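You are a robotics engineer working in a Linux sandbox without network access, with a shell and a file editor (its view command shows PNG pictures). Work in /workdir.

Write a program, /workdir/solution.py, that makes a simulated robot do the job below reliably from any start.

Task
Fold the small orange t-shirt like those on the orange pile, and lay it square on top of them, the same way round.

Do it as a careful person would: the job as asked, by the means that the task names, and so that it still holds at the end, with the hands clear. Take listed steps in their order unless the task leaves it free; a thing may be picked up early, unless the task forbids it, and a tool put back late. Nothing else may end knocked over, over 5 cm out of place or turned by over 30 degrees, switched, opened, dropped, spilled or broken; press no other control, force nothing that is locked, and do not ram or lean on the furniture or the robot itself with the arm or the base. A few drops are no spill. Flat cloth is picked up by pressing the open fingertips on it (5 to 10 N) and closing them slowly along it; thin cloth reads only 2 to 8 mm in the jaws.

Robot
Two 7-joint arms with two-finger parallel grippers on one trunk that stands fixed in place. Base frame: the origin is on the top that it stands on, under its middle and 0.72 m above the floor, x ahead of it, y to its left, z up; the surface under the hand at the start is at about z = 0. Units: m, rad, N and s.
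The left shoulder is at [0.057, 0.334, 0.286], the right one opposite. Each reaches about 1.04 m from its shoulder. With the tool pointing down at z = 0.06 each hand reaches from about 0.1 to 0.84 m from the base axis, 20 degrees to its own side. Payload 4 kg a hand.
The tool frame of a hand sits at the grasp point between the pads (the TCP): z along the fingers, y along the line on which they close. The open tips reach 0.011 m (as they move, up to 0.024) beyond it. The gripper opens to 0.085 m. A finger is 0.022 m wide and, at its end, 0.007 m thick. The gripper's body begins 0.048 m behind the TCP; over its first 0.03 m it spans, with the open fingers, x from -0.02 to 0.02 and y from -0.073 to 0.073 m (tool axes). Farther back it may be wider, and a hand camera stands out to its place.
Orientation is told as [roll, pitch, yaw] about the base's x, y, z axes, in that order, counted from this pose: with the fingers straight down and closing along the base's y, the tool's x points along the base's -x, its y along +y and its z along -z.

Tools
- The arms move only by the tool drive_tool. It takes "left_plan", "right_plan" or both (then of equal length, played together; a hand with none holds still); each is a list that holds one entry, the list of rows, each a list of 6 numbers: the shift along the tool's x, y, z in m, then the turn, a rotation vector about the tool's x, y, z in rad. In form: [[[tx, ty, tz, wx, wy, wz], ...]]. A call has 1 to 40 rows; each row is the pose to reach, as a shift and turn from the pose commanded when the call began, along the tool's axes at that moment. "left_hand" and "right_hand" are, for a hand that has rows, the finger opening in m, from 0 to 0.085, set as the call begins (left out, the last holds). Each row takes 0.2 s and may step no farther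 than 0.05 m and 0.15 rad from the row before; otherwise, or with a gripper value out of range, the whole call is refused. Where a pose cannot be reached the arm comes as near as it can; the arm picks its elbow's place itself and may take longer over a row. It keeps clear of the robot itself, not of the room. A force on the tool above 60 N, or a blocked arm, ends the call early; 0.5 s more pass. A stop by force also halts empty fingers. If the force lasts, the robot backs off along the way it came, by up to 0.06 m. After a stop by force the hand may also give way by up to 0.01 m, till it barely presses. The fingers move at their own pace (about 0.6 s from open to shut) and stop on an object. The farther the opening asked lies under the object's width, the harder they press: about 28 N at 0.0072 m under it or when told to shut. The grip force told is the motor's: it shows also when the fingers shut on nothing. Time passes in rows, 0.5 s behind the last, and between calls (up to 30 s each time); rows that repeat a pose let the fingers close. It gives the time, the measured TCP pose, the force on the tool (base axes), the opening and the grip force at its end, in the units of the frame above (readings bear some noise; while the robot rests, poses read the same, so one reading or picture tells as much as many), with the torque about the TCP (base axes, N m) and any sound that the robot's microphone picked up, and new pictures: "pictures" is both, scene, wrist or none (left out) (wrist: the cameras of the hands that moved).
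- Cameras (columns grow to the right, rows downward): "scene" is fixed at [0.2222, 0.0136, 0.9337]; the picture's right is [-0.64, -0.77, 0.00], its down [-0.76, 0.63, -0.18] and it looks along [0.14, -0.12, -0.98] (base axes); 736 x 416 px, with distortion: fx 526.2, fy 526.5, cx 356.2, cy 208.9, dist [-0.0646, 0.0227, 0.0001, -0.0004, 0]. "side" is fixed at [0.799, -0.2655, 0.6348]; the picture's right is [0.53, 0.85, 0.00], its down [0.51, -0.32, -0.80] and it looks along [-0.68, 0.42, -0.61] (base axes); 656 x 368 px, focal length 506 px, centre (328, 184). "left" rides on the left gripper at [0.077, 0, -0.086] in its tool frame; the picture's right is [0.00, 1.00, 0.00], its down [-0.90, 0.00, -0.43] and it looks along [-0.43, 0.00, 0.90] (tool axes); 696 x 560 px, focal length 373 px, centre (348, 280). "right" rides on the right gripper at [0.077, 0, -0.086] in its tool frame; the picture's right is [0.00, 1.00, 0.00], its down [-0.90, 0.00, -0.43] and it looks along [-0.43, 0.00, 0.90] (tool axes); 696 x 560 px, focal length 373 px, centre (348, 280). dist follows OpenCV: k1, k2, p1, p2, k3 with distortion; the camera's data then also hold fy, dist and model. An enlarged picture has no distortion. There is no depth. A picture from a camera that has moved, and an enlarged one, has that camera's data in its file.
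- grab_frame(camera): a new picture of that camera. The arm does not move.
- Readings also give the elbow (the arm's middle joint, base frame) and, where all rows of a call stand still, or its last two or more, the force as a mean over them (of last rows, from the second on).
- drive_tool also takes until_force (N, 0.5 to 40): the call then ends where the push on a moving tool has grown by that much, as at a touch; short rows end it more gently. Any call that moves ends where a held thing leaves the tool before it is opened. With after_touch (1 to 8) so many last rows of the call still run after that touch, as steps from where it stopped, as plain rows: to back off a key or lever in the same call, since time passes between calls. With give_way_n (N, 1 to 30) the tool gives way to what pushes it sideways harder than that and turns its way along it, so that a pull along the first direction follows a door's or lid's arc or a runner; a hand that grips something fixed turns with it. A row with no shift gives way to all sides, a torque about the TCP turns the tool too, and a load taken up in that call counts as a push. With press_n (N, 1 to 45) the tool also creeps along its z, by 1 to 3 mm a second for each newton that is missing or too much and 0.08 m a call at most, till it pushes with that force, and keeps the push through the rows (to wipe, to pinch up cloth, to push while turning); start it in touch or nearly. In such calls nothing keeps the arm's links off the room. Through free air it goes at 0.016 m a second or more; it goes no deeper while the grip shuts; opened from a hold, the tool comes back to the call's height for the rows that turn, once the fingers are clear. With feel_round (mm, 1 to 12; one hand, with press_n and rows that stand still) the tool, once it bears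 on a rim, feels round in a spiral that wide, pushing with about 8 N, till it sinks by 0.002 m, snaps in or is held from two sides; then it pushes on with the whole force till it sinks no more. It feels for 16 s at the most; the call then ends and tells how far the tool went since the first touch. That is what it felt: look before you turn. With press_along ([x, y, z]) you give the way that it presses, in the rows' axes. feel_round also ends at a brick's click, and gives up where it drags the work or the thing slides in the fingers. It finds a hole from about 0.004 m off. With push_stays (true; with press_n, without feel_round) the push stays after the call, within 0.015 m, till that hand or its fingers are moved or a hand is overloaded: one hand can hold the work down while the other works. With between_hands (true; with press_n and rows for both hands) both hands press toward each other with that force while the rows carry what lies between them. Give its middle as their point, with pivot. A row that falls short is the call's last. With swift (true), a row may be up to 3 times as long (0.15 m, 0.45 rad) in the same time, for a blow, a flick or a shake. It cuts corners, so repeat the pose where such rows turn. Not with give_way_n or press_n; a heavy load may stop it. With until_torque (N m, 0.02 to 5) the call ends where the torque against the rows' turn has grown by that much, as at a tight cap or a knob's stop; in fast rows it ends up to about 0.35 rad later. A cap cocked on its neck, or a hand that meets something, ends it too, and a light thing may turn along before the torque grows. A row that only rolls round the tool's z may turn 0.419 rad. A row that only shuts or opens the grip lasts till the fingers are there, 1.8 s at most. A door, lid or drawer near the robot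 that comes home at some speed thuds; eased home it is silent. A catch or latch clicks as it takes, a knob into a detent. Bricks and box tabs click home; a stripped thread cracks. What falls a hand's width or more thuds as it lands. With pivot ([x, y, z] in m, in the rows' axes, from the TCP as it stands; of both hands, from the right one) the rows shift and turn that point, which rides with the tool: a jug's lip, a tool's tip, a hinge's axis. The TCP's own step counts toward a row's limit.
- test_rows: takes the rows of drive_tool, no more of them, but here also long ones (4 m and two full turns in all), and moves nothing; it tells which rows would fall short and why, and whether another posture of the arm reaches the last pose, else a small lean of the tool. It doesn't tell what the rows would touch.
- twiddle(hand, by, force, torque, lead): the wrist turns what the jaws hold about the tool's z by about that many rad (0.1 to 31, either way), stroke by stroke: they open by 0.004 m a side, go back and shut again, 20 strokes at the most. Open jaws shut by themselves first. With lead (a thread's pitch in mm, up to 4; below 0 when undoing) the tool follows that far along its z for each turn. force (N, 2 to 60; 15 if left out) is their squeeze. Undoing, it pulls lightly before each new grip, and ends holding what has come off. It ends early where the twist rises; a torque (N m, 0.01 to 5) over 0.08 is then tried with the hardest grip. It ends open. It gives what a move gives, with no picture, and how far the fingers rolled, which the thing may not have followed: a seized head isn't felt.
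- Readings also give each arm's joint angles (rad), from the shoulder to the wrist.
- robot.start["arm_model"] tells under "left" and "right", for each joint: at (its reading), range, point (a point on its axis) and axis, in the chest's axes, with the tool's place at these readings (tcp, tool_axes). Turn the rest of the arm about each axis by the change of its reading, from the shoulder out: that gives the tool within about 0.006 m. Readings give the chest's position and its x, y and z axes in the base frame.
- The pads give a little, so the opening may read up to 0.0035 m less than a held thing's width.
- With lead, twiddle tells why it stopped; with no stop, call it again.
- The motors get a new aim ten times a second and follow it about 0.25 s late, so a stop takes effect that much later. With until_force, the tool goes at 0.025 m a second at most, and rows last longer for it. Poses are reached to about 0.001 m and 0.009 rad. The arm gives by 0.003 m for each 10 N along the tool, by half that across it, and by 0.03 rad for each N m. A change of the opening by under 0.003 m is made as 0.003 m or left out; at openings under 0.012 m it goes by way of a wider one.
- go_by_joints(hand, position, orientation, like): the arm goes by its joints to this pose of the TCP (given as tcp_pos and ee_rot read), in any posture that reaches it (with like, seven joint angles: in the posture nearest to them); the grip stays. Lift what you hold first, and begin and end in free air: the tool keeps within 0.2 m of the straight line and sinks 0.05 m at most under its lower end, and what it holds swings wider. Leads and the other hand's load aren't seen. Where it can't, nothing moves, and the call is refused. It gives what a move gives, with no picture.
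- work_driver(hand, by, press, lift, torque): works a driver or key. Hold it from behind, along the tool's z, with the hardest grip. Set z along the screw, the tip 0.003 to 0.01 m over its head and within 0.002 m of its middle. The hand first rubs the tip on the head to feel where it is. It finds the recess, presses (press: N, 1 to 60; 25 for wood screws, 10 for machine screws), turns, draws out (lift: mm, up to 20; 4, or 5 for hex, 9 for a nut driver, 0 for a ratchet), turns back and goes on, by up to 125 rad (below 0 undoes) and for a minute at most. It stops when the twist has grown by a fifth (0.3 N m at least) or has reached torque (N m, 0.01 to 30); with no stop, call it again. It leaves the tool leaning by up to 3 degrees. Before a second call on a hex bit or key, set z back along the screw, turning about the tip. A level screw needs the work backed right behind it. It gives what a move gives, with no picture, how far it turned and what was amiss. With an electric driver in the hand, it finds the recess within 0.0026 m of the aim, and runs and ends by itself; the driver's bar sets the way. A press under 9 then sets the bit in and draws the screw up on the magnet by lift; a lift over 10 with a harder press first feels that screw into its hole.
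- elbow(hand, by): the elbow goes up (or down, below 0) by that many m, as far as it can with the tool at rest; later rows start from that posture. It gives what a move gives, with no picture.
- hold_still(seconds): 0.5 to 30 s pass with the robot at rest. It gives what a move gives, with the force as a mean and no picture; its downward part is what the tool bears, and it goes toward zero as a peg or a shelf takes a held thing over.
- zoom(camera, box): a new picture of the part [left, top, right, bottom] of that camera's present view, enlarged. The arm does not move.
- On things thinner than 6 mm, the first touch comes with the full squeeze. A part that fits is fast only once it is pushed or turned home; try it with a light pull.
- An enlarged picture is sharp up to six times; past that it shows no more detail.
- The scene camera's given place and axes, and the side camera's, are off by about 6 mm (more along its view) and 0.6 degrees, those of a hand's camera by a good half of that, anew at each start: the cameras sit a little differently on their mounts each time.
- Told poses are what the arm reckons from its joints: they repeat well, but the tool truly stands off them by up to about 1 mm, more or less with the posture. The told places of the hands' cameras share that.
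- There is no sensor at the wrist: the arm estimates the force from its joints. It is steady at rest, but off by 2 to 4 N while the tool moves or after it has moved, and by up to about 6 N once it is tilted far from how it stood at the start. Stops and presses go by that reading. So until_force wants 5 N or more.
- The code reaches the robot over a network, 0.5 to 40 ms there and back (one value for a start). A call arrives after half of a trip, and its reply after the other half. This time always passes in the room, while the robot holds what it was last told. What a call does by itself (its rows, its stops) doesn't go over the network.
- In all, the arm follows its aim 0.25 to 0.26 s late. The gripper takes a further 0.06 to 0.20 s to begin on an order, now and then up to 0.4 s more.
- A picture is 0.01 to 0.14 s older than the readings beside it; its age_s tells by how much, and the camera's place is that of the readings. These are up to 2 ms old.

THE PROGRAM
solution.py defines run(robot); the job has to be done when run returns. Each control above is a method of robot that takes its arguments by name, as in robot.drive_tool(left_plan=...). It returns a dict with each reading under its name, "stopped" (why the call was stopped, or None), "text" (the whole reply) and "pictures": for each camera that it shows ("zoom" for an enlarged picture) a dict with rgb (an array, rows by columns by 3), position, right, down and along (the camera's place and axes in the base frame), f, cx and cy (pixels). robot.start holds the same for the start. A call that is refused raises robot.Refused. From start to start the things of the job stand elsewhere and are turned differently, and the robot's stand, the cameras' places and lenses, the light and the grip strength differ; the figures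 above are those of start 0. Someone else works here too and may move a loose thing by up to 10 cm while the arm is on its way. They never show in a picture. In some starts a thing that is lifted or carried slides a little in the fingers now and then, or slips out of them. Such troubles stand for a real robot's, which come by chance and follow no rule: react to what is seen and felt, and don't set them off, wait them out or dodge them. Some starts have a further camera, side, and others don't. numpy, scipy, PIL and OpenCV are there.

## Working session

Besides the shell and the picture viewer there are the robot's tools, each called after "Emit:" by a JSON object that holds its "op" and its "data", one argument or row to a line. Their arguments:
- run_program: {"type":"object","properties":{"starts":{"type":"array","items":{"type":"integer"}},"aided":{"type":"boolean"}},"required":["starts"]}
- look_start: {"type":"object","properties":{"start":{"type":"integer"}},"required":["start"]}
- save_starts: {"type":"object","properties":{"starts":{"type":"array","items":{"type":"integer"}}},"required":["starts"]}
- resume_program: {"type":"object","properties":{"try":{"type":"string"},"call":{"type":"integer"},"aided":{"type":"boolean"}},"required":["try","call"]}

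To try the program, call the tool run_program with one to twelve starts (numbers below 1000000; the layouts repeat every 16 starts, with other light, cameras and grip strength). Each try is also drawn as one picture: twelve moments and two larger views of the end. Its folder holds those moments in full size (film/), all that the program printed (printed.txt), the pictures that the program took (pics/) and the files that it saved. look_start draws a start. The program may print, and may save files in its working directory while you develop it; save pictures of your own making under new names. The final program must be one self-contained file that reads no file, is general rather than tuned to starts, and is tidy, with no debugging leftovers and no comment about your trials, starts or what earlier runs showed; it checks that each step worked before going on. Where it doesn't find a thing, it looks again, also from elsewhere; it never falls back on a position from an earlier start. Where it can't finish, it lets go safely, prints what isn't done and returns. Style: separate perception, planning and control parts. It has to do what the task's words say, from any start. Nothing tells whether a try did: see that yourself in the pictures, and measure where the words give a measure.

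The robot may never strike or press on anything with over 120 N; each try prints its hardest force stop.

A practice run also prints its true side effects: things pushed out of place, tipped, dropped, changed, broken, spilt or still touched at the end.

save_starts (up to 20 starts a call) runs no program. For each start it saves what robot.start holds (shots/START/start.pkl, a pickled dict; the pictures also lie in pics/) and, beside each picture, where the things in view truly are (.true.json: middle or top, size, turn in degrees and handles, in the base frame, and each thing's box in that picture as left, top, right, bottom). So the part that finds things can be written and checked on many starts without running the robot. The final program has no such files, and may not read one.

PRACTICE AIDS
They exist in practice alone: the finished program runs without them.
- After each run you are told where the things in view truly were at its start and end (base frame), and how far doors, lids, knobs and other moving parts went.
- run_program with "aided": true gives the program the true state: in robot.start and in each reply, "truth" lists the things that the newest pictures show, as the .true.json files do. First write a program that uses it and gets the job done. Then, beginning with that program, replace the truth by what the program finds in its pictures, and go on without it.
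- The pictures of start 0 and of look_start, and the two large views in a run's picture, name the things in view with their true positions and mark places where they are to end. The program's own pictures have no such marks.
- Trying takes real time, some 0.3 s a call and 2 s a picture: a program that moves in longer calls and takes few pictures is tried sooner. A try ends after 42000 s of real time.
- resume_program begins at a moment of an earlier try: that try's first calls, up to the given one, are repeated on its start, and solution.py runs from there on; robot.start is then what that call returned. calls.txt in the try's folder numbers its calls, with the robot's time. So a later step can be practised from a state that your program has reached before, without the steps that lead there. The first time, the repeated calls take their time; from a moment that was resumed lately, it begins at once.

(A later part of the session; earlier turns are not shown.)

View /workdir/m.png

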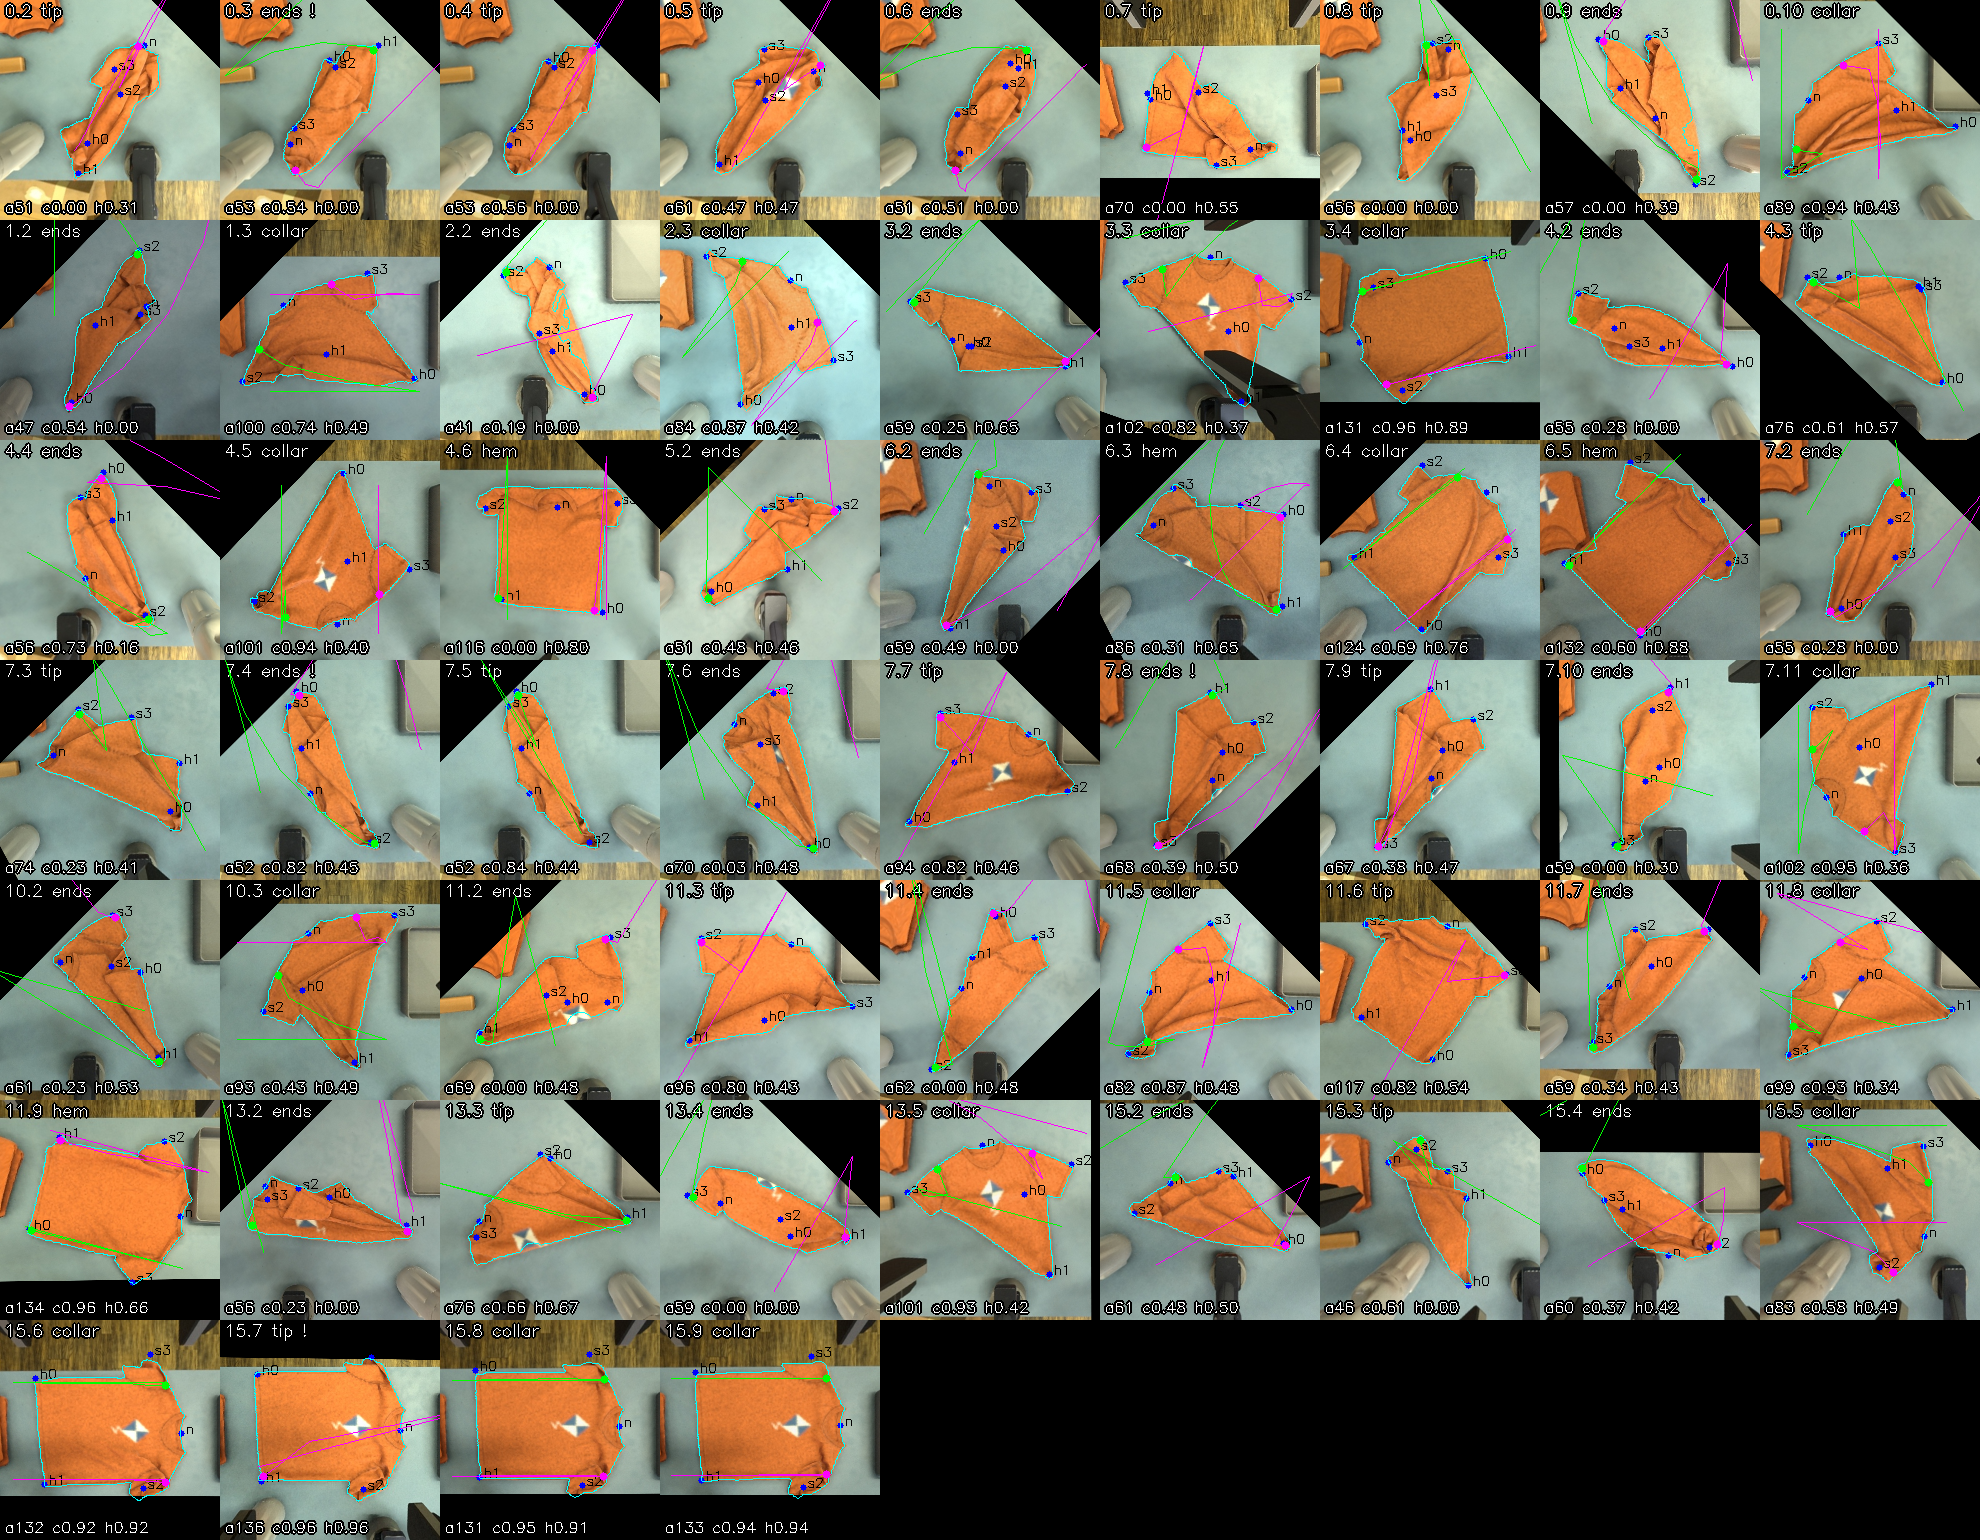

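```bash
cd /workdir/dev; wc -l s1_geo.py s2_see.py s3_arm.py s4_plan.py s5_act.py wrap.py c1.py; cat mk.sh; cat s1_geo.py
```

```text
  195 s1_geo.py
  359 s2_see.py
  351 s3_arm.py
  283 s4_plan.py
  416 s5_act.py
  100 wrap.py
   28 c1.py
 1732 total
#!/bin/bash
# mk.sh [extra dev files]: builds solution.py
cd /workdir/dev && cat s1_geo.py s2_see.py s3_arm.py s4_plan.py s5_act.py "$@" > ../solution.py
"""Folds the loose t-shirt like those on the pile and lays it on top of them.

The shirt is lifted and laid out until it lies flat on its face. Its sides are then folded in, its hem is
brought up to its shoulders, and the packet is turned over onto the pile. Every step begins with a fresh
look, and the look decides which step comes next.
"""
import itertools
from collections import namedtuple
from functools import partial

import cv2
import numpy as np
from scipy import ndimage
from scipy.spatial.transform import Rotation

HANDS = ("left", "right")
OTHER = {"left": "right", "right": "left"}
TOOL_DOWN = np.diag([-1.0, 1.0, -1.0])
TIP = 0.024          # how far the shut fingertips reach beyond the TCP
MIRROR = np.array([-1.0, 1.0])


class Setback(Exception):
    """A step did not go as planned; the job goes on from a fresh look."""


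# =========================================================================== geometry

def norm(v):
    return np.linalg.norm(v, axis=-1)


def unit(v):
    return np.asarray(v, float) / max(np.linalg.norm(v), 1e-9)


def heading(angle):
    return np.stack([np.cos(angle), np.sin(angle)], -1)


def angle_of(v):
    return np.arctan2(v[..., 1], v[..., 0])


def left_of(v):
    return np.array([-v[1], v[0]])


def wrap(angle):
    return (angle + np.pi) % (2 * np.pi) - np.pi


def excess(value, limit):
    return np.maximum(0, value - limit)


def at_height(xy, z):
    xy = np.asarray(xy)[..., :2]
    return np.concatenate([xy, np.full(xy.shape[:-1] + (1,), z)], -1)


def evenly(polygon, spacing):
    """Points at even distances round a closed polygon."""
    closed = np.vstack([polygon, polygon[:1]])
    run = np.r_[0, np.cumsum(norm(np.diff(closed, axis=0)))]
    at = np.linspace(0, run[-1], max(8, int(run[-1] / spacing)), endpoint=False)
    return np.stack([np.interp(at, run, closed[:, i]) for i in (0, 1)], 1)


def disc(radius, spacing):
    """Points of a grid that fill a disc round the origin."""
    steps = np.arange(-int(radius / spacing), int(radius / spacing) + 1) * spacing
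    points = np.array(list(itertools.product(steps, steps)))
    return points[norm(points) <= radius]


def sample(field, cells):
    """Values of a grid at places given in (row, column)."""
    flat = cells.astype(np.float32).reshape(-1, 2)
    grid = np.resize(flat, ((len(flat) + 1023) // 1024, 1024, 2))
    values = cv2.remap(field, grid[..., 1], grid[..., 0], cv2.INTER_LINEAR, borderMode=cv2.BORDER_REPLICATE)
    return values.ravel()[:len(flat)].reshape(cells.shape[:-1])


def behind_balls(origin, rays, centres, radii):
    """Which unit rays from the origin meet one of the balls."""
    away = norm(centres - origin)
    apart = away > radii + 0.015
    limits = np.sqrt(away[apart] ** 2 - radii[apart] ** 2)
    return (rays @ (centres[apart] - origin).T > limits).any(-1)


class Frame:
    """A place and a turn on the table. On a shirt, x runs across it and y from its collar toward its hem."""

    def __init__(self, origin, angle):
        self.origin, self.angle = np.asarray(origin, float), float(angle)
        self.axes = heading(np.array([angle, angle + np.pi / 2]))

    def place(self, points):
        return np.asarray(points) @ self.axes + self.origin

    def local(self, points):
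        return (np.asarray(points) - self.origin) @ self.axes.T


class Way:
    """A pose of the fingertips. At yaw 0 the fingers close along y and the camera stands out to -x;
    `lean` is the level direction toward which the fingers point, with the angle as its length.
    `step` is the longest row on the way to this pose."""

    def __init__(self, xy, z, yaw, lean=(0.0, 0.0), step=0.045):
        self.tip, self.yaw = np.array([xy[0], xy[1], z], float), float(yaw)
        self.lean, self.step = np.asarray(lean, float), step

    @classmethod
    def of_tool(cls, tcp, axes):
        fingers = axes[:, 2]
        lean = unit(fingers[:2]) * np.arccos(np.clip(-fingers[2], -1, 1))
        upright = Rotation.from_rotvec([lean[1], -lean[0], 0]).as_matrix().T @ axes
        tip = tcp + TIP * fingers
        return cls(tip, tip[2], angle_of(-upright[:2, 0]), lean)

    def but(self, xy=None, z=None, yaw=None, lean=None, step=None):
        return Way(self.tip if xy is None else xy, self.tip[2] if z is None else z,
                   self.yaw if yaw is None else yaw, self.lean if lean is None else lean, step or self.step)

    def toward(self, other, share):
        tip = self.tip + share * (other.tip - self.tip)
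        return Way(tip, tip[2], self.yaw + share * (other.yaw - self.yaw),
                   self.lean + share * (other.lean - self.lean))

    def rows_to(self, other):
        lean, spin = norm(other.lean - self.lean), abs(other.yaw - self.yaw)
        shift = norm(other.tip - self.tip) + TIP * lean
        turn = np.hypot(spin, lean) + 0.3 * min(lean, spin)
        return max(1, int(np.ceil(max(shift / other.step, turn / 0.14))))


def tool_poses(ways):
    """TCP positions and tool axes of a list of poses."""
    lean = np.array([[w.lean[1], -w.lean[0], 0.0] for w in ways])
    spin = np.array([[0.0, 0.0, w.yaw] for w in ways])
    axes = (Rotation.from_rotvec(lean) * Rotation.from_rotvec(spin)).as_matrix() @ TOOL_DOWN
    return np.array([w.tip for w in ways]) - TIP * axes[:, :, 2], axes


def in_rows(routes):
    """Cuts routes of equal length, each beginning with its starting pose, into rows played together."""
    rows = {hand: [] for hand in routes}
    for k in range(1, len(next(iter(routes.values())))):
        count = max(route[k - 1].rows_to(route[k]) for route in routes.values())
        for hand, route in routes.items():
            rows[hand] += [route[k - 1].toward(route[k], (i + 1) / count) for i in range(count)]
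    return rows


def fingertip_drop(opening):
    """How much less far the fingertips reach at this opening than when shut."""
    swing = (opening / 2 - 0.0053) / 0.057
    return 0.057 * (1 - np.sqrt(1 - swing ** 2))


class Shape:
    """A region of the plane given by its outline, with its signed distance (below 0 inside)."""
    CELL = 0.002

    def __init__(self, outline):
        outline = np.asarray(outline, float)
        area = cv2.contourArea(outline.astype(np.float32), oriented=True)
        self.outline, self.area = (outline, area) if area > 0 else (outline[::-1], -area)
        self.corner = outline.min(0) - 0.1
        mask = np.zeros(((outline.max(0) + 0.1 - self.corner) / self.CELL).astype(int), np.uint8)
        cv2.fillPoly(mask, [np.round((outline - self.corner)[:, ::-1] / self.CELL * 16).astype(np.int32)], 1, shift=4)
        self.middle = self.corner + np.argwhere(mask).mean(0) * self.CELL
        field = ndimage.distance_transform_edt(1 - mask) - ndimage.distance_transform_edt(mask)
        self.field = (ndimage.gaussian_filter(field - 0.5 * np.sign(field) + 0.5, 0.7) * self.CELL).astype(np.float32)

    def distance(self, points):
        return sample(self.field, (np.asarray(points) - self.corner) / self.CELL)

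    def sides(self, tolerance, hull=False):
        """The outline as straight pieces (start, end), counter-clockwise."""
        points = self.outline.astype(np.float32)
        points = cv2.approxPolyDP(cv2.convexHull(points) if hull else points, tolerance, True)[:, 0].astype(float)
        return list(zip(points, np.roll(points, -1, 0)))

    def tips(self):
        """The corners that stand out: (point, outward direction, sharpness from 0.5 to 1)."""
        edge, ring = evenly(self.outline, 0.004), heading(np.linspace(0, 2 * np.pi, 48, endpoint=False))
        outside = np.mean([np.clip(0.5 + self.distance(edge[:, None] + r * ring) / 0.008, 0, 1)
                           for r in (0.02, 0.035, 0.05)], 0)
        sharpness = outside.mean(1)
        peaks = (sharpness == ndimage.maximum_filter1d(sharpness, 21, mode="wrap")) & (sharpness > 0.52)
        return [(edge[i], unit(outside[i] @ ring), sharpness[i]) for i in np.flatnonzero(peaks)]
```

```bash
cd /workdir/dev; cat s2_see.py
```

```text
# =========================================================================== perception: pictures

UNSEEN, THING, TABLE, CLOTH, WHITE = range(5)
CELL, MAP_CORNER, MAP_SIZE = 0.002, np.array([-0.4, -0.9]), (650, 900)
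MAP = (MAP_CORNER + CELL * np.moveaxis(np.indices(MAP_SIZE), 0, -1)).astype(np.float32)


def distance_to(mask):
    """How many cells each cell lies from the mask."""
    return cv2.distanceTransform((~mask).astype(np.uint8), cv2.DIST_L2, 5)


def map_mask(polygon):
    mask = np.zeros(MAP_SIZE, np.uint8)
    cv2.fillPoly(mask, [np.round((polygon - MAP_CORNER)[:, ::-1] / CELL).astype(np.int32)], 1)
    return mask > 0


def label_pixels(rgb, hidden):
    """Sorts pixels by how their colour differs from the table's, which is the cool one in the picture."""
    colour = cv2.GaussianBlur(rgb.astype(np.float32), (0, 0), 0.8) + 4
    red, yellow = np.moveaxis(np.log(colour[..., :2] / colour[..., 1:]), -1, 0)
    warmth = cv2.GaussianBlur(red + yellow, (0, 0), 1.5)
    cool = (warmth < 0.3) & (colour[..., 1] > 40) & ~hidden
    if cool.sum() < 2000:
        return np.full(hidden.shape, UNSEEN, np.uint8)
    red, yellow = red - np.percentile(red[cool], 35), yellow - np.median(yellow[cool])
    parts = ndimage.label(ndimage.binary_opening((red > 0.53) & (yellow > 0.3) & ~hidden))[0]
    core, around = np.zeros_like(hidden), np.zeros_like(hidden)
    for index in np.flatnonzero(np.bincount(parts.ravel())[1:] > 300) + 1:
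        part = parts == index
        ring = (np.abs(distance_to(part) - 18) < 12) & (parts == 0) & ~hidden
        if 0.58 < red[part].mean() < 0.97 and cool[ring].sum() > 0.45 * ring.sum() + 100:
            core, around = core | part, around | (ring & cool)
    if not core.any():
        return np.full(hidden.shape, UNSEEN, np.uint8)
    table, away = np.median(colour[around], 0), distance_to(core)
    white = (colour[..., 0] > max(0.85 * np.median(colour[core][:, 0]), 1.35 * table[0])) & (yellow < 0.33)
    white = ndimage.binary_opening(white & (red > np.median(red[around]) + 0.1))
    labels = np.full(hidden.shape, THING, np.uint8)
    labels[(warmth < np.median(warmth[around]) + 0.11) & (colour[..., 1] > 0.35 * table[1])] = TABLE
    labels[white & (away < 20)] = WHITE
    labels[(red > np.median(red[core]) - 0.26) & (yellow > 0.25) & (away < 4)] = CLOTH
    labels[hidden] = UNSEEN
    return labels


class View:
    """One picture with its pixels labelled; what the robot itself hides counts as unseen."""

    def __init__(self, picture, centres, radii):
        self.picture, self.position = picture, np.array(picture["position"], float)
        self.axes = np.array([picture[name] for name in ("right", "down", "along")], float)
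        rows, columns = picture["rgb"].shape[:2]
        v, u = np.mgrid[1.5:rows:4, 1.5:columns:4]
        rays = at_height(np.stack([u - picture["cx"], v - picture["cy"]], -1), picture["f"]) @ self.axes
        hidden = behind_balls(self.position, rays / norm(rays)[..., None], centres, radii)
        self.labels = label_pixels(picture["rgb"], np.kron(hidden, np.ones((4, 4)))[:rows, :columns] > 0)

    def labels_at(self, points, z):
        """The labels of a grid of points on the level at this height."""
        picture = self.picture
        seen = (at_height(points, z) - self.position) @ self.axes.T
        depth = np.maximum(seen[..., 2], 1e-3)
        x, y = np.clip(seen[..., 0] / depth, -1.2, 1.2), np.clip(seen[..., 1] / depth, -1.2, 1.2)
        if picture.get("dist") is not None:
            k1, k2, p1, p2, k3 = (list(picture["dist"]) + [0.0] * 5)[:5]
            r = x * x + y * y
            radial = 1 + r * (k1 + r * (k2 + r * k3))
            x, y = (x * radial + 2 * p1 * x * y + p2 * (r + 2 * x * x),
                    y * radial + p1 * (r + 2 * y * y) + 2 * p2 * x * y)
        u = np.where(seen[..., 2] > 0.02, picture["cx"] + picture["f"] * x, -9)
        v = picture["cy"] + picture.get("fy", picture["f"]) * y
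        return cv2.remap(self.labels, u.astype(np.float32), v.astype(np.float32), cv2.INTER_NEAREST)

    def onto_level(self, points, z):
        """Where points are seen to lie on the level at this height."""
        rays = points - self.position
        return (self.position + rays * (z - self.position[2]) / rays[..., 2:])[..., :2]


def from_above(views, z=0.004, pile=None):
    """A map of labels from some views, the first ones counting first. The pile's cloth is left out."""
    labels = np.zeros(MAP_SIZE, np.uint8)
    for view in views:
        seen = view.labels_at(MAP, z)
        if pile is not None:
            rim = pile.box.rim(0.012)
            shadow = np.vstack([rim, view.onto_level(at_height(rim, pile.top), z)]).astype(np.float32)
            seen[map_mask(cv2.convexHull(shadow)[:, 0]) & (seen >= CLOTH)] = THING
        labels = np.where(labels == UNSEEN, seen, labels)
    return labels


class Patch:
    """A piece of orange cloth on a map: its shape, where it runs out of sight and where its print shows."""

    def __init__(self, cells, labels):
        self.shape = Shape(MAP_CORNER + CELL * cells)
        self.cut = MAP_CORNER + CELL * cells[distance_to(labels == UNSEEN)[tuple(cells.T)] < 3]
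        self.whole = len(self.cut) < 4
        inside = map_mask(self.shape.outline)
        marks, count = ndimage.label(inside & (labels != CLOTH) & (labels != UNSEEN))
        white = ndimage.sum(labels == WHITE, marks, np.arange(1, count + 1)) * CELL ** 2
        shows = count > 0 and white.max() > 1e-4
        self.print_at = MAP[marks == 1 + np.argmax(white)].mean(0).astype(float) if shows else None


def patches_on(labels, parted=False):
    """The pieces of cloth on a map, the largest first. With `parted`, those that only touch count as two."""
    cloth = labels == CLOTH
    near_print = distance_to((labels == WHITE) & (distance_to(cloth) < 3)) < 18
    closed = distance_to(distance_to(cloth) > 18) > 18
    mask = ndimage.binary_opening(ndimage.binary_fill_holes(cloth | (closed & near_print)), iterations=2)
    if parted:
        cores = ndimage.label(distance_to(~mask) > 0.06 / CELL)[0]
        nearest = cores[tuple(ndimage.distance_transform_edt(cores == 0, return_indices=True)[1])]
        mask &= ndimage.maximum_filter(nearest, 3) == ndimage.minimum_filter(nearest, 3)
    outlines = cv2.findContours(mask.astype(np.uint8), cv2.RETR_EXTERNAL, cv2.CHAIN_APPROX_NONE)[0]
    outlines = sorted(outlines, key=cv2.contourArea, reverse=True)[:4]
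    return [Patch(o[:, 0, ::-1], labels) for o in outlines if cv2.contourArea(o) * CELL ** 2 > 0.004]


class TableTop:
    """Where the table is known to be free, but for the shirt itself."""

    def __init__(self):
        self.bare, self.free = np.zeros(MAP_SIZE, bool), np.zeros(MAP_SIZE, bool)
        self.to_rim = self.to_things = None

    def update(self, labels, shirt=None):
        free = labels == TABLE
        self.bare |= cv2.medianBlur(free.astype(np.uint8), 9) > 0
        if shirt is not None:
            free |= distance_to(map_mask(shirt.shape.outline)) < 6
        self.free = np.where(labels == UNSEEN, self.free, free)
        outlines = cv2.findContours(self.bare.astype(np.uint8), cv2.RETR_EXTERNAL, cv2.CHAIN_APPROX_SIMPLE)[0]
        top = np.zeros(MAP_SIZE, np.uint8)
        if outlines:
            cv2.fillConvexPoly(top, cv2.convexHull(max(outlines, key=cv2.contourArea)), 1)
        smooth = (cv2.medianBlur(self.free.astype(np.uint8), 9) & top) > 0
        self.to_rim = (distance_to(~smooth) - distance_to(smooth)) * np.float32(CELL)
        self.to_things = distance_to(~smooth & (distance_to(top == 0) > 10)) * np.float32(CELL)

    def room(self, points):
        """How far points are from anything else and from the table's edge; below 0 where it is not free."""
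        return sample(self.to_rim, (np.asarray(points) - MAP_CORNER) / CELL)

    def clearance(self, points):
        """How far points are from the other things on the table."""
        return sample(self.to_things, (np.asarray(points) - MAP_CORNER) / CELL)


# =========================================================================== perception: folded shirts

class Box:
    """The rectangle that a folded shirt fills. Its frame lies at the middle of the collar end."""
    COLLAR = 0.012       # how far the collar's tips stand out of that end

    def __init__(self, shape, angle):
        edge = evenly(shape.outline, 0.003)
        directions = angle_of(np.roll(edge, -6, 0) - np.roll(edge, 6, 0))
        for window in (0.35, 0.2, 0.12, 0.12):
            off = wrap(4 * (directions - angle)) / 4
            angle += np.average(off, weights=np.exp(-(off / window) ** 2) + 1e-9)
        frame, steps = Frame(shape.middle, angle), np.arange(-0.32, 0.32, 0.001)
        inside = shape.distance(frame.place(np.stack(np.meshgrid(steps, steps, indexing="ij"), -1))) < 0
        (left, right), (top, bottom) = self.usual_ends(inside.T, steps), self.usual_ends(inside, steps)
        self.frame = Frame(frame.place([(left + right) / 2, top - self.COLLAR]), angle)
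        self.width, self.length = right - left, bottom - top + self.COLLAR
        self.middle = self.frame.place([0, self.length / 2])
        self.inside = evenly(self.rim(-0.022), 0.005)
        self.filled = float(np.mean(shape.distance(evenly(self.rim(-0.018), 0.005)) < 0))
        self.sticks_out = float(self.beyond(edge).max())

    @staticmethod
    def usual_ends(lines, steps):
        lines = lines[lines.sum(1) > 0.6 * np.percentile(lines.sum(1)[lines.any(1)], 70)]
        return np.median(steps[lines.argmax(1)]), np.median(steps[::-1][lines[:, ::-1].argmax(1)])

    def rim(self, margin=0.0):
        x = self.width / 2 + margin
        top = -margin + (self.COLLAR if margin < 0 else 0)
        return self.frame.place([[-x, top], [x, top], [x, self.length + margin], [-x, self.length + margin]])

    def beyond(self, points):
        """How far points lie outside."""
        half = np.array([self.width, self.length]) / 2
        return (np.abs(self.frame.local(points) - [0, half[1]]) - half).max(-1)


def folded_box(patch):
    """The box of a folded shirt whose print shows, or None if the patch is no such thing."""
    if patch.print_at is None:
        return None
    corners = cv2.boxPoints(cv2.minAreaRect(patch.shape.outline.astype(np.float32))).astype(float)
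    along = max(corners[1] - corners[0], corners[2] - corners[1], key=norm)
    along *= np.sign(along @ (patch.print_at - patch.shape.middle)) or 1
    box = Box(patch.shape, angle_of(along) - np.pi / 2)
    return box if box.filled > 0.85 and box.sticks_out < 0.04 and box.length < 0.32 else None


class Pile:
    """The pile of folded shirts, measured from two views taken side by side."""

    def __init__(self, views, near):
        prints = [self.patch(view, 0.0, near).print_at for view in views]
        if any(point is None for point in prints):
            raise Setback("the print on the pile does not show")
        slopes = [(view.position[:2] - point) / view.position[2] for view, point in zip(views, prints)]
        apart = slopes[0] - slopes[1]
        self.top = float(np.clip((prints[1] - prints[0]) @ apart / (apart @ apart), 0.01, 0.2))
        self.print_at = prints[0] + self.top * slopes[0]
        self.seen = self.patch(views[0], self.top - 0.01, near)
        self.box = folded_box(self.seen)

    @staticmethod
    def patch(view, z, near):
        found = [p for p in patches_on(from_above([view], z), parted=True) if norm(p.shape.middle - near) < 0.2]
        if not found:
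            raise Setback("the pile is not where it was")
        return min(found, key=lambda p: norm(p.shape.middle - near) + (p.print_at is None))


# =========================================================================== perception: the loose shirt

# The shirt's pattern, in m: across from its middle, and down from the collar's tips.
HALF_PATTERN = [(0.0, 0.016), (0.03, 0.012), (0.052, 0.0), (0.066, 0.011), (0.155, 0.049), (0.2, 0.069),
                (0.25, 0.1), (0.2, 0.184), (0.16, 0.172), (0.157, 0.433)]
PATTERN = np.array(HALF_PATTERN + [(-x, y) for x, y in HALF_PATTERN[:0:-1]])
LENGTH, HALF_WIDTH = 0.433, 0.158
PRINT_AT = np.array([0.0, 0.145])
FLAT = Shape(PATTERN)
RIM = evenly(FLAT.outline, 0.005)
COLLAR_RIM = RIM[(np.abs(RIM[:, 0]) < 0.1) & (RIM[:, 1] < 0.1)]
HEM_RIM = RIM[RIM[:, 1] > LENGTH - 0.06]
BODY_RIM = RIM[(np.abs(RIM[:, 0]) < 0.13) | (RIM[:, 1] > 0.2)]


def fitted(shape, rim, frame, reach=0.012):
    """The frame, near the given one, in which these points of a rim lie best on the outline."""
    for scale in np.geomspace(reach, 0.005, 8):
        points = frame.place(rim)
        slope = np.stack([shape.distance(points + d) - shape.distance(points - d) for d in 0.002 * np.eye(2)], 1) / 0.004
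        middle, off = points.mean(0), shape.distance(points)
        lever = (points - middle)[:, ::-1] * MIRROR
        weights = 1 / (1 + (off / scale) ** 2)
        rates = np.column_stack([slope, (lever * slope).sum(1)]) * weights[:, None]
        step = np.linalg.solve(rates.T @ rates + np.diag([0.3, 0.3, 0.003]), -rates.T @ (off * weights))
        frame = Frame(Frame(middle + step[:2], step[2]).place(frame.origin - middle), frame.angle + step[2])
    return frame


def agreement(shape, points, tolerance):
    """The share of the points that lie on the outline."""
    return np.exp(-(shape.distance(points) / tolerance) ** 2).mean(-1)


def onto_outline(shape, point, direction, reach):
    """Where a line that comes from outside along this direction meets the outline near the point, or None."""
    line = point + np.outer(np.arange(-reach, reach, 0.001), direction)
    inside = shape.distance(line) < 0
    return line[np.argmax(inside)] if inside.any() and not inside[0] else None


# A part of the shirt that shows in its outline: how sure that is, the pattern's frame there, and two spots by which
# to take it, on the table and on the pattern.
Part = namedtuple("Part", "score frame spots points")


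def find_collar(shape):
    """The collar with the shoulders on either side of it."""
    edge = evenly(shape.outline, 0.004)
    before, after = np.roll(edge, 14, 0), np.roll(edge, -14, 0)
    frames = [Frame((a + b) / 2, angle_of(b - a)) for a, b in zip(before, after)]
    rough = agreement(shape, np.array([frame.place(COLLAR_RIM - [0, 0.003]) for frame in frames]), 0.007)
    peaks = np.flatnonzero(rough == ndimage.maximum_filter1d(rough, 15, mode="wrap"))
    found = []
    for i, squeeze in itertools.product(peaks[np.argsort(-rough[peaks])][:6], ([1.0, 1.0], [0.88, 1.0])):
        rim = COLLAR_RIM * squeeze
        frame = fitted(shape, rim, frames[i], 0.007)
        notch, *tips = shape.distance(frame.place(np.array([[0, 0.008], [-0.05, 0.008], [0.05, 0.008]]) * squeeze))
        score = squeeze[0] * agreement(shape, frame.place(rim), 0.004) * np.clip((notch - max(tips)) / 0.007, 0, 1)
        shoulders = [shoulder_spot(shape, frame, side) for side in (-1, 1)]
        if all(shoulders):
            spots, points = (np.array(part) for part in zip(*shoulders))
            found.append(Part(score * np.interp(np.abs(points[:, 0]).mean(), (0.08, 0.13), (0.6, 1)), frame, spots, points))
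    return max(found, key=lambda part: part.score, default=Part(0.0, None, None, None))


def shoulder_spot(shape, frame, side):
    """The spot just inside a shoulder's edge, as far from the collar as that edge runs true; and its pattern point."""
    found = []
    for x in np.arange(0.08, 0.165, 0.01):
        point = np.array([side * x, np.interp(x, *np.transpose(HALF_PATTERN[:6]))])
        edge = onto_outline(shape, frame.place(point), frame.axes[1], 0.008 + 0.3 * (x - 0.06))
        if edge is None:
            break
        found.append((edge + 0.009 * frame.axes[1], point + [0, 0.009]))
    return found[max(0, len(found) - 3)] if found else None


def find_hem(shape):
    """The hem with its two corners."""
    found = []
    for (a, _, _), (b, _, _) in itertools.permutations(shape.tips(), 2):
        frame = Frame(Frame((a + b) / 2, angle_of(b - a)).place([0, -LENGTH]), angle_of(b - a))
        if abs(norm(b - a) - 2 * HALF_WIDTH + 0.01) < 0.035 and frame.local(shape.middle)[1] < LENGTH - 0.08:
            frame = fitted(shape, HEM_RIM, frame)
            points = np.array([[-1], [1]]) * [HALF_WIDTH - 0.014, 0] + [0, LENGTH - 0.008]
            corners = [corner_spot(shape, frame, point) for point in points]
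            score = agreement(shape, frame.place(HEM_RIM), 0.012) * min(fit for _, fit in corners)
            found.append(Part(score, frame, np.array([spot for spot, _ in corners]), points))
    return max(found, key=lambda part: part.score, default=Part(0.0, None, None, None))


def corner_spot(shape, frame, point):
    """Where a point of the pattern lies when the rim near it is fitted by itself, and how well that fits."""
    rim = RIM[norm(RIM - point) < 0.05]
    frame = fitted(shape, rim, frame, 0.02)
    return frame.place(point), agreement(shape, frame.place(rim), 0.006)


def body_frame(shape, parts):
    """The frame in which the shirt's body fits its outline best, and how far that outline is off."""
    frames = [fitted(shape, BODY_RIM, part.frame, 0.02) for part in parts if part.score > 0.2]
    found = [(frame, np.percentile(np.abs(shape.distance(frame.place(BODY_RIM))), 93)) for frame in frames]
    return min(found, key=lambda fit: fit[1], default=(None, np.inf))


def sleeve_end(shape, frame, side):
    """The point of a sleeve that lies farthest out, in the shirt's frame."""
    edge = frame.local(shape.outline)
    edge = edge[edge[:, 1] < 0.22]
    return edge[np.argmax(side * edge[:, 0] - 0.15 * np.abs(edge[:, 1] - 0.08))]


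def half_folded(shape, angle, side, crease):
    """For a shirt with this side folded in: its frame, and its crease's distance from the middle as a line over y."""
    rim = BODY_RIM[side * BODY_RIM[:, 0] < 0.06]
    frame = fitted(shape, rim, Frame(Frame(shape.middle, angle).place([0.04 * side, -0.21]), angle), 0.025)
    heights = np.linspace(0.07, 0.39, 7)
    edge = [onto_outline(shape, frame.place([side * crease, y]), -side * frame.axes[0], 0.028) for y in heights]
    if agreement(shape, frame.place(rim), 0.012) < 0.65 or any(point is None for point in edge):
        return None
    return frame, np.polyfit(heights, np.abs(frame.local(edge)[:, 0]), 1)


def end_points(shape, box, margin):
    """Two points on the end of a folded shirt that is away from its collar, this far from its sides; in the box's frame."""
    points = []
    for side in (-1, 1):
        rim = onto_outline(shape, box.frame.place([side * box.width / 2, box.length - 0.04]), -side * box.frame.axes[0], 0.03)
        x = (side * box.width / 2 if rim is None else box.frame.local(rim)[0]) - side * margin
        end = onto_outline(shape, box.frame.place([x, box.length]), -box.frame.axes[1], 0.04)
        points.append([x, box.length if end is None else box.frame.local(end)[1]])
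    return np.array(points)
```

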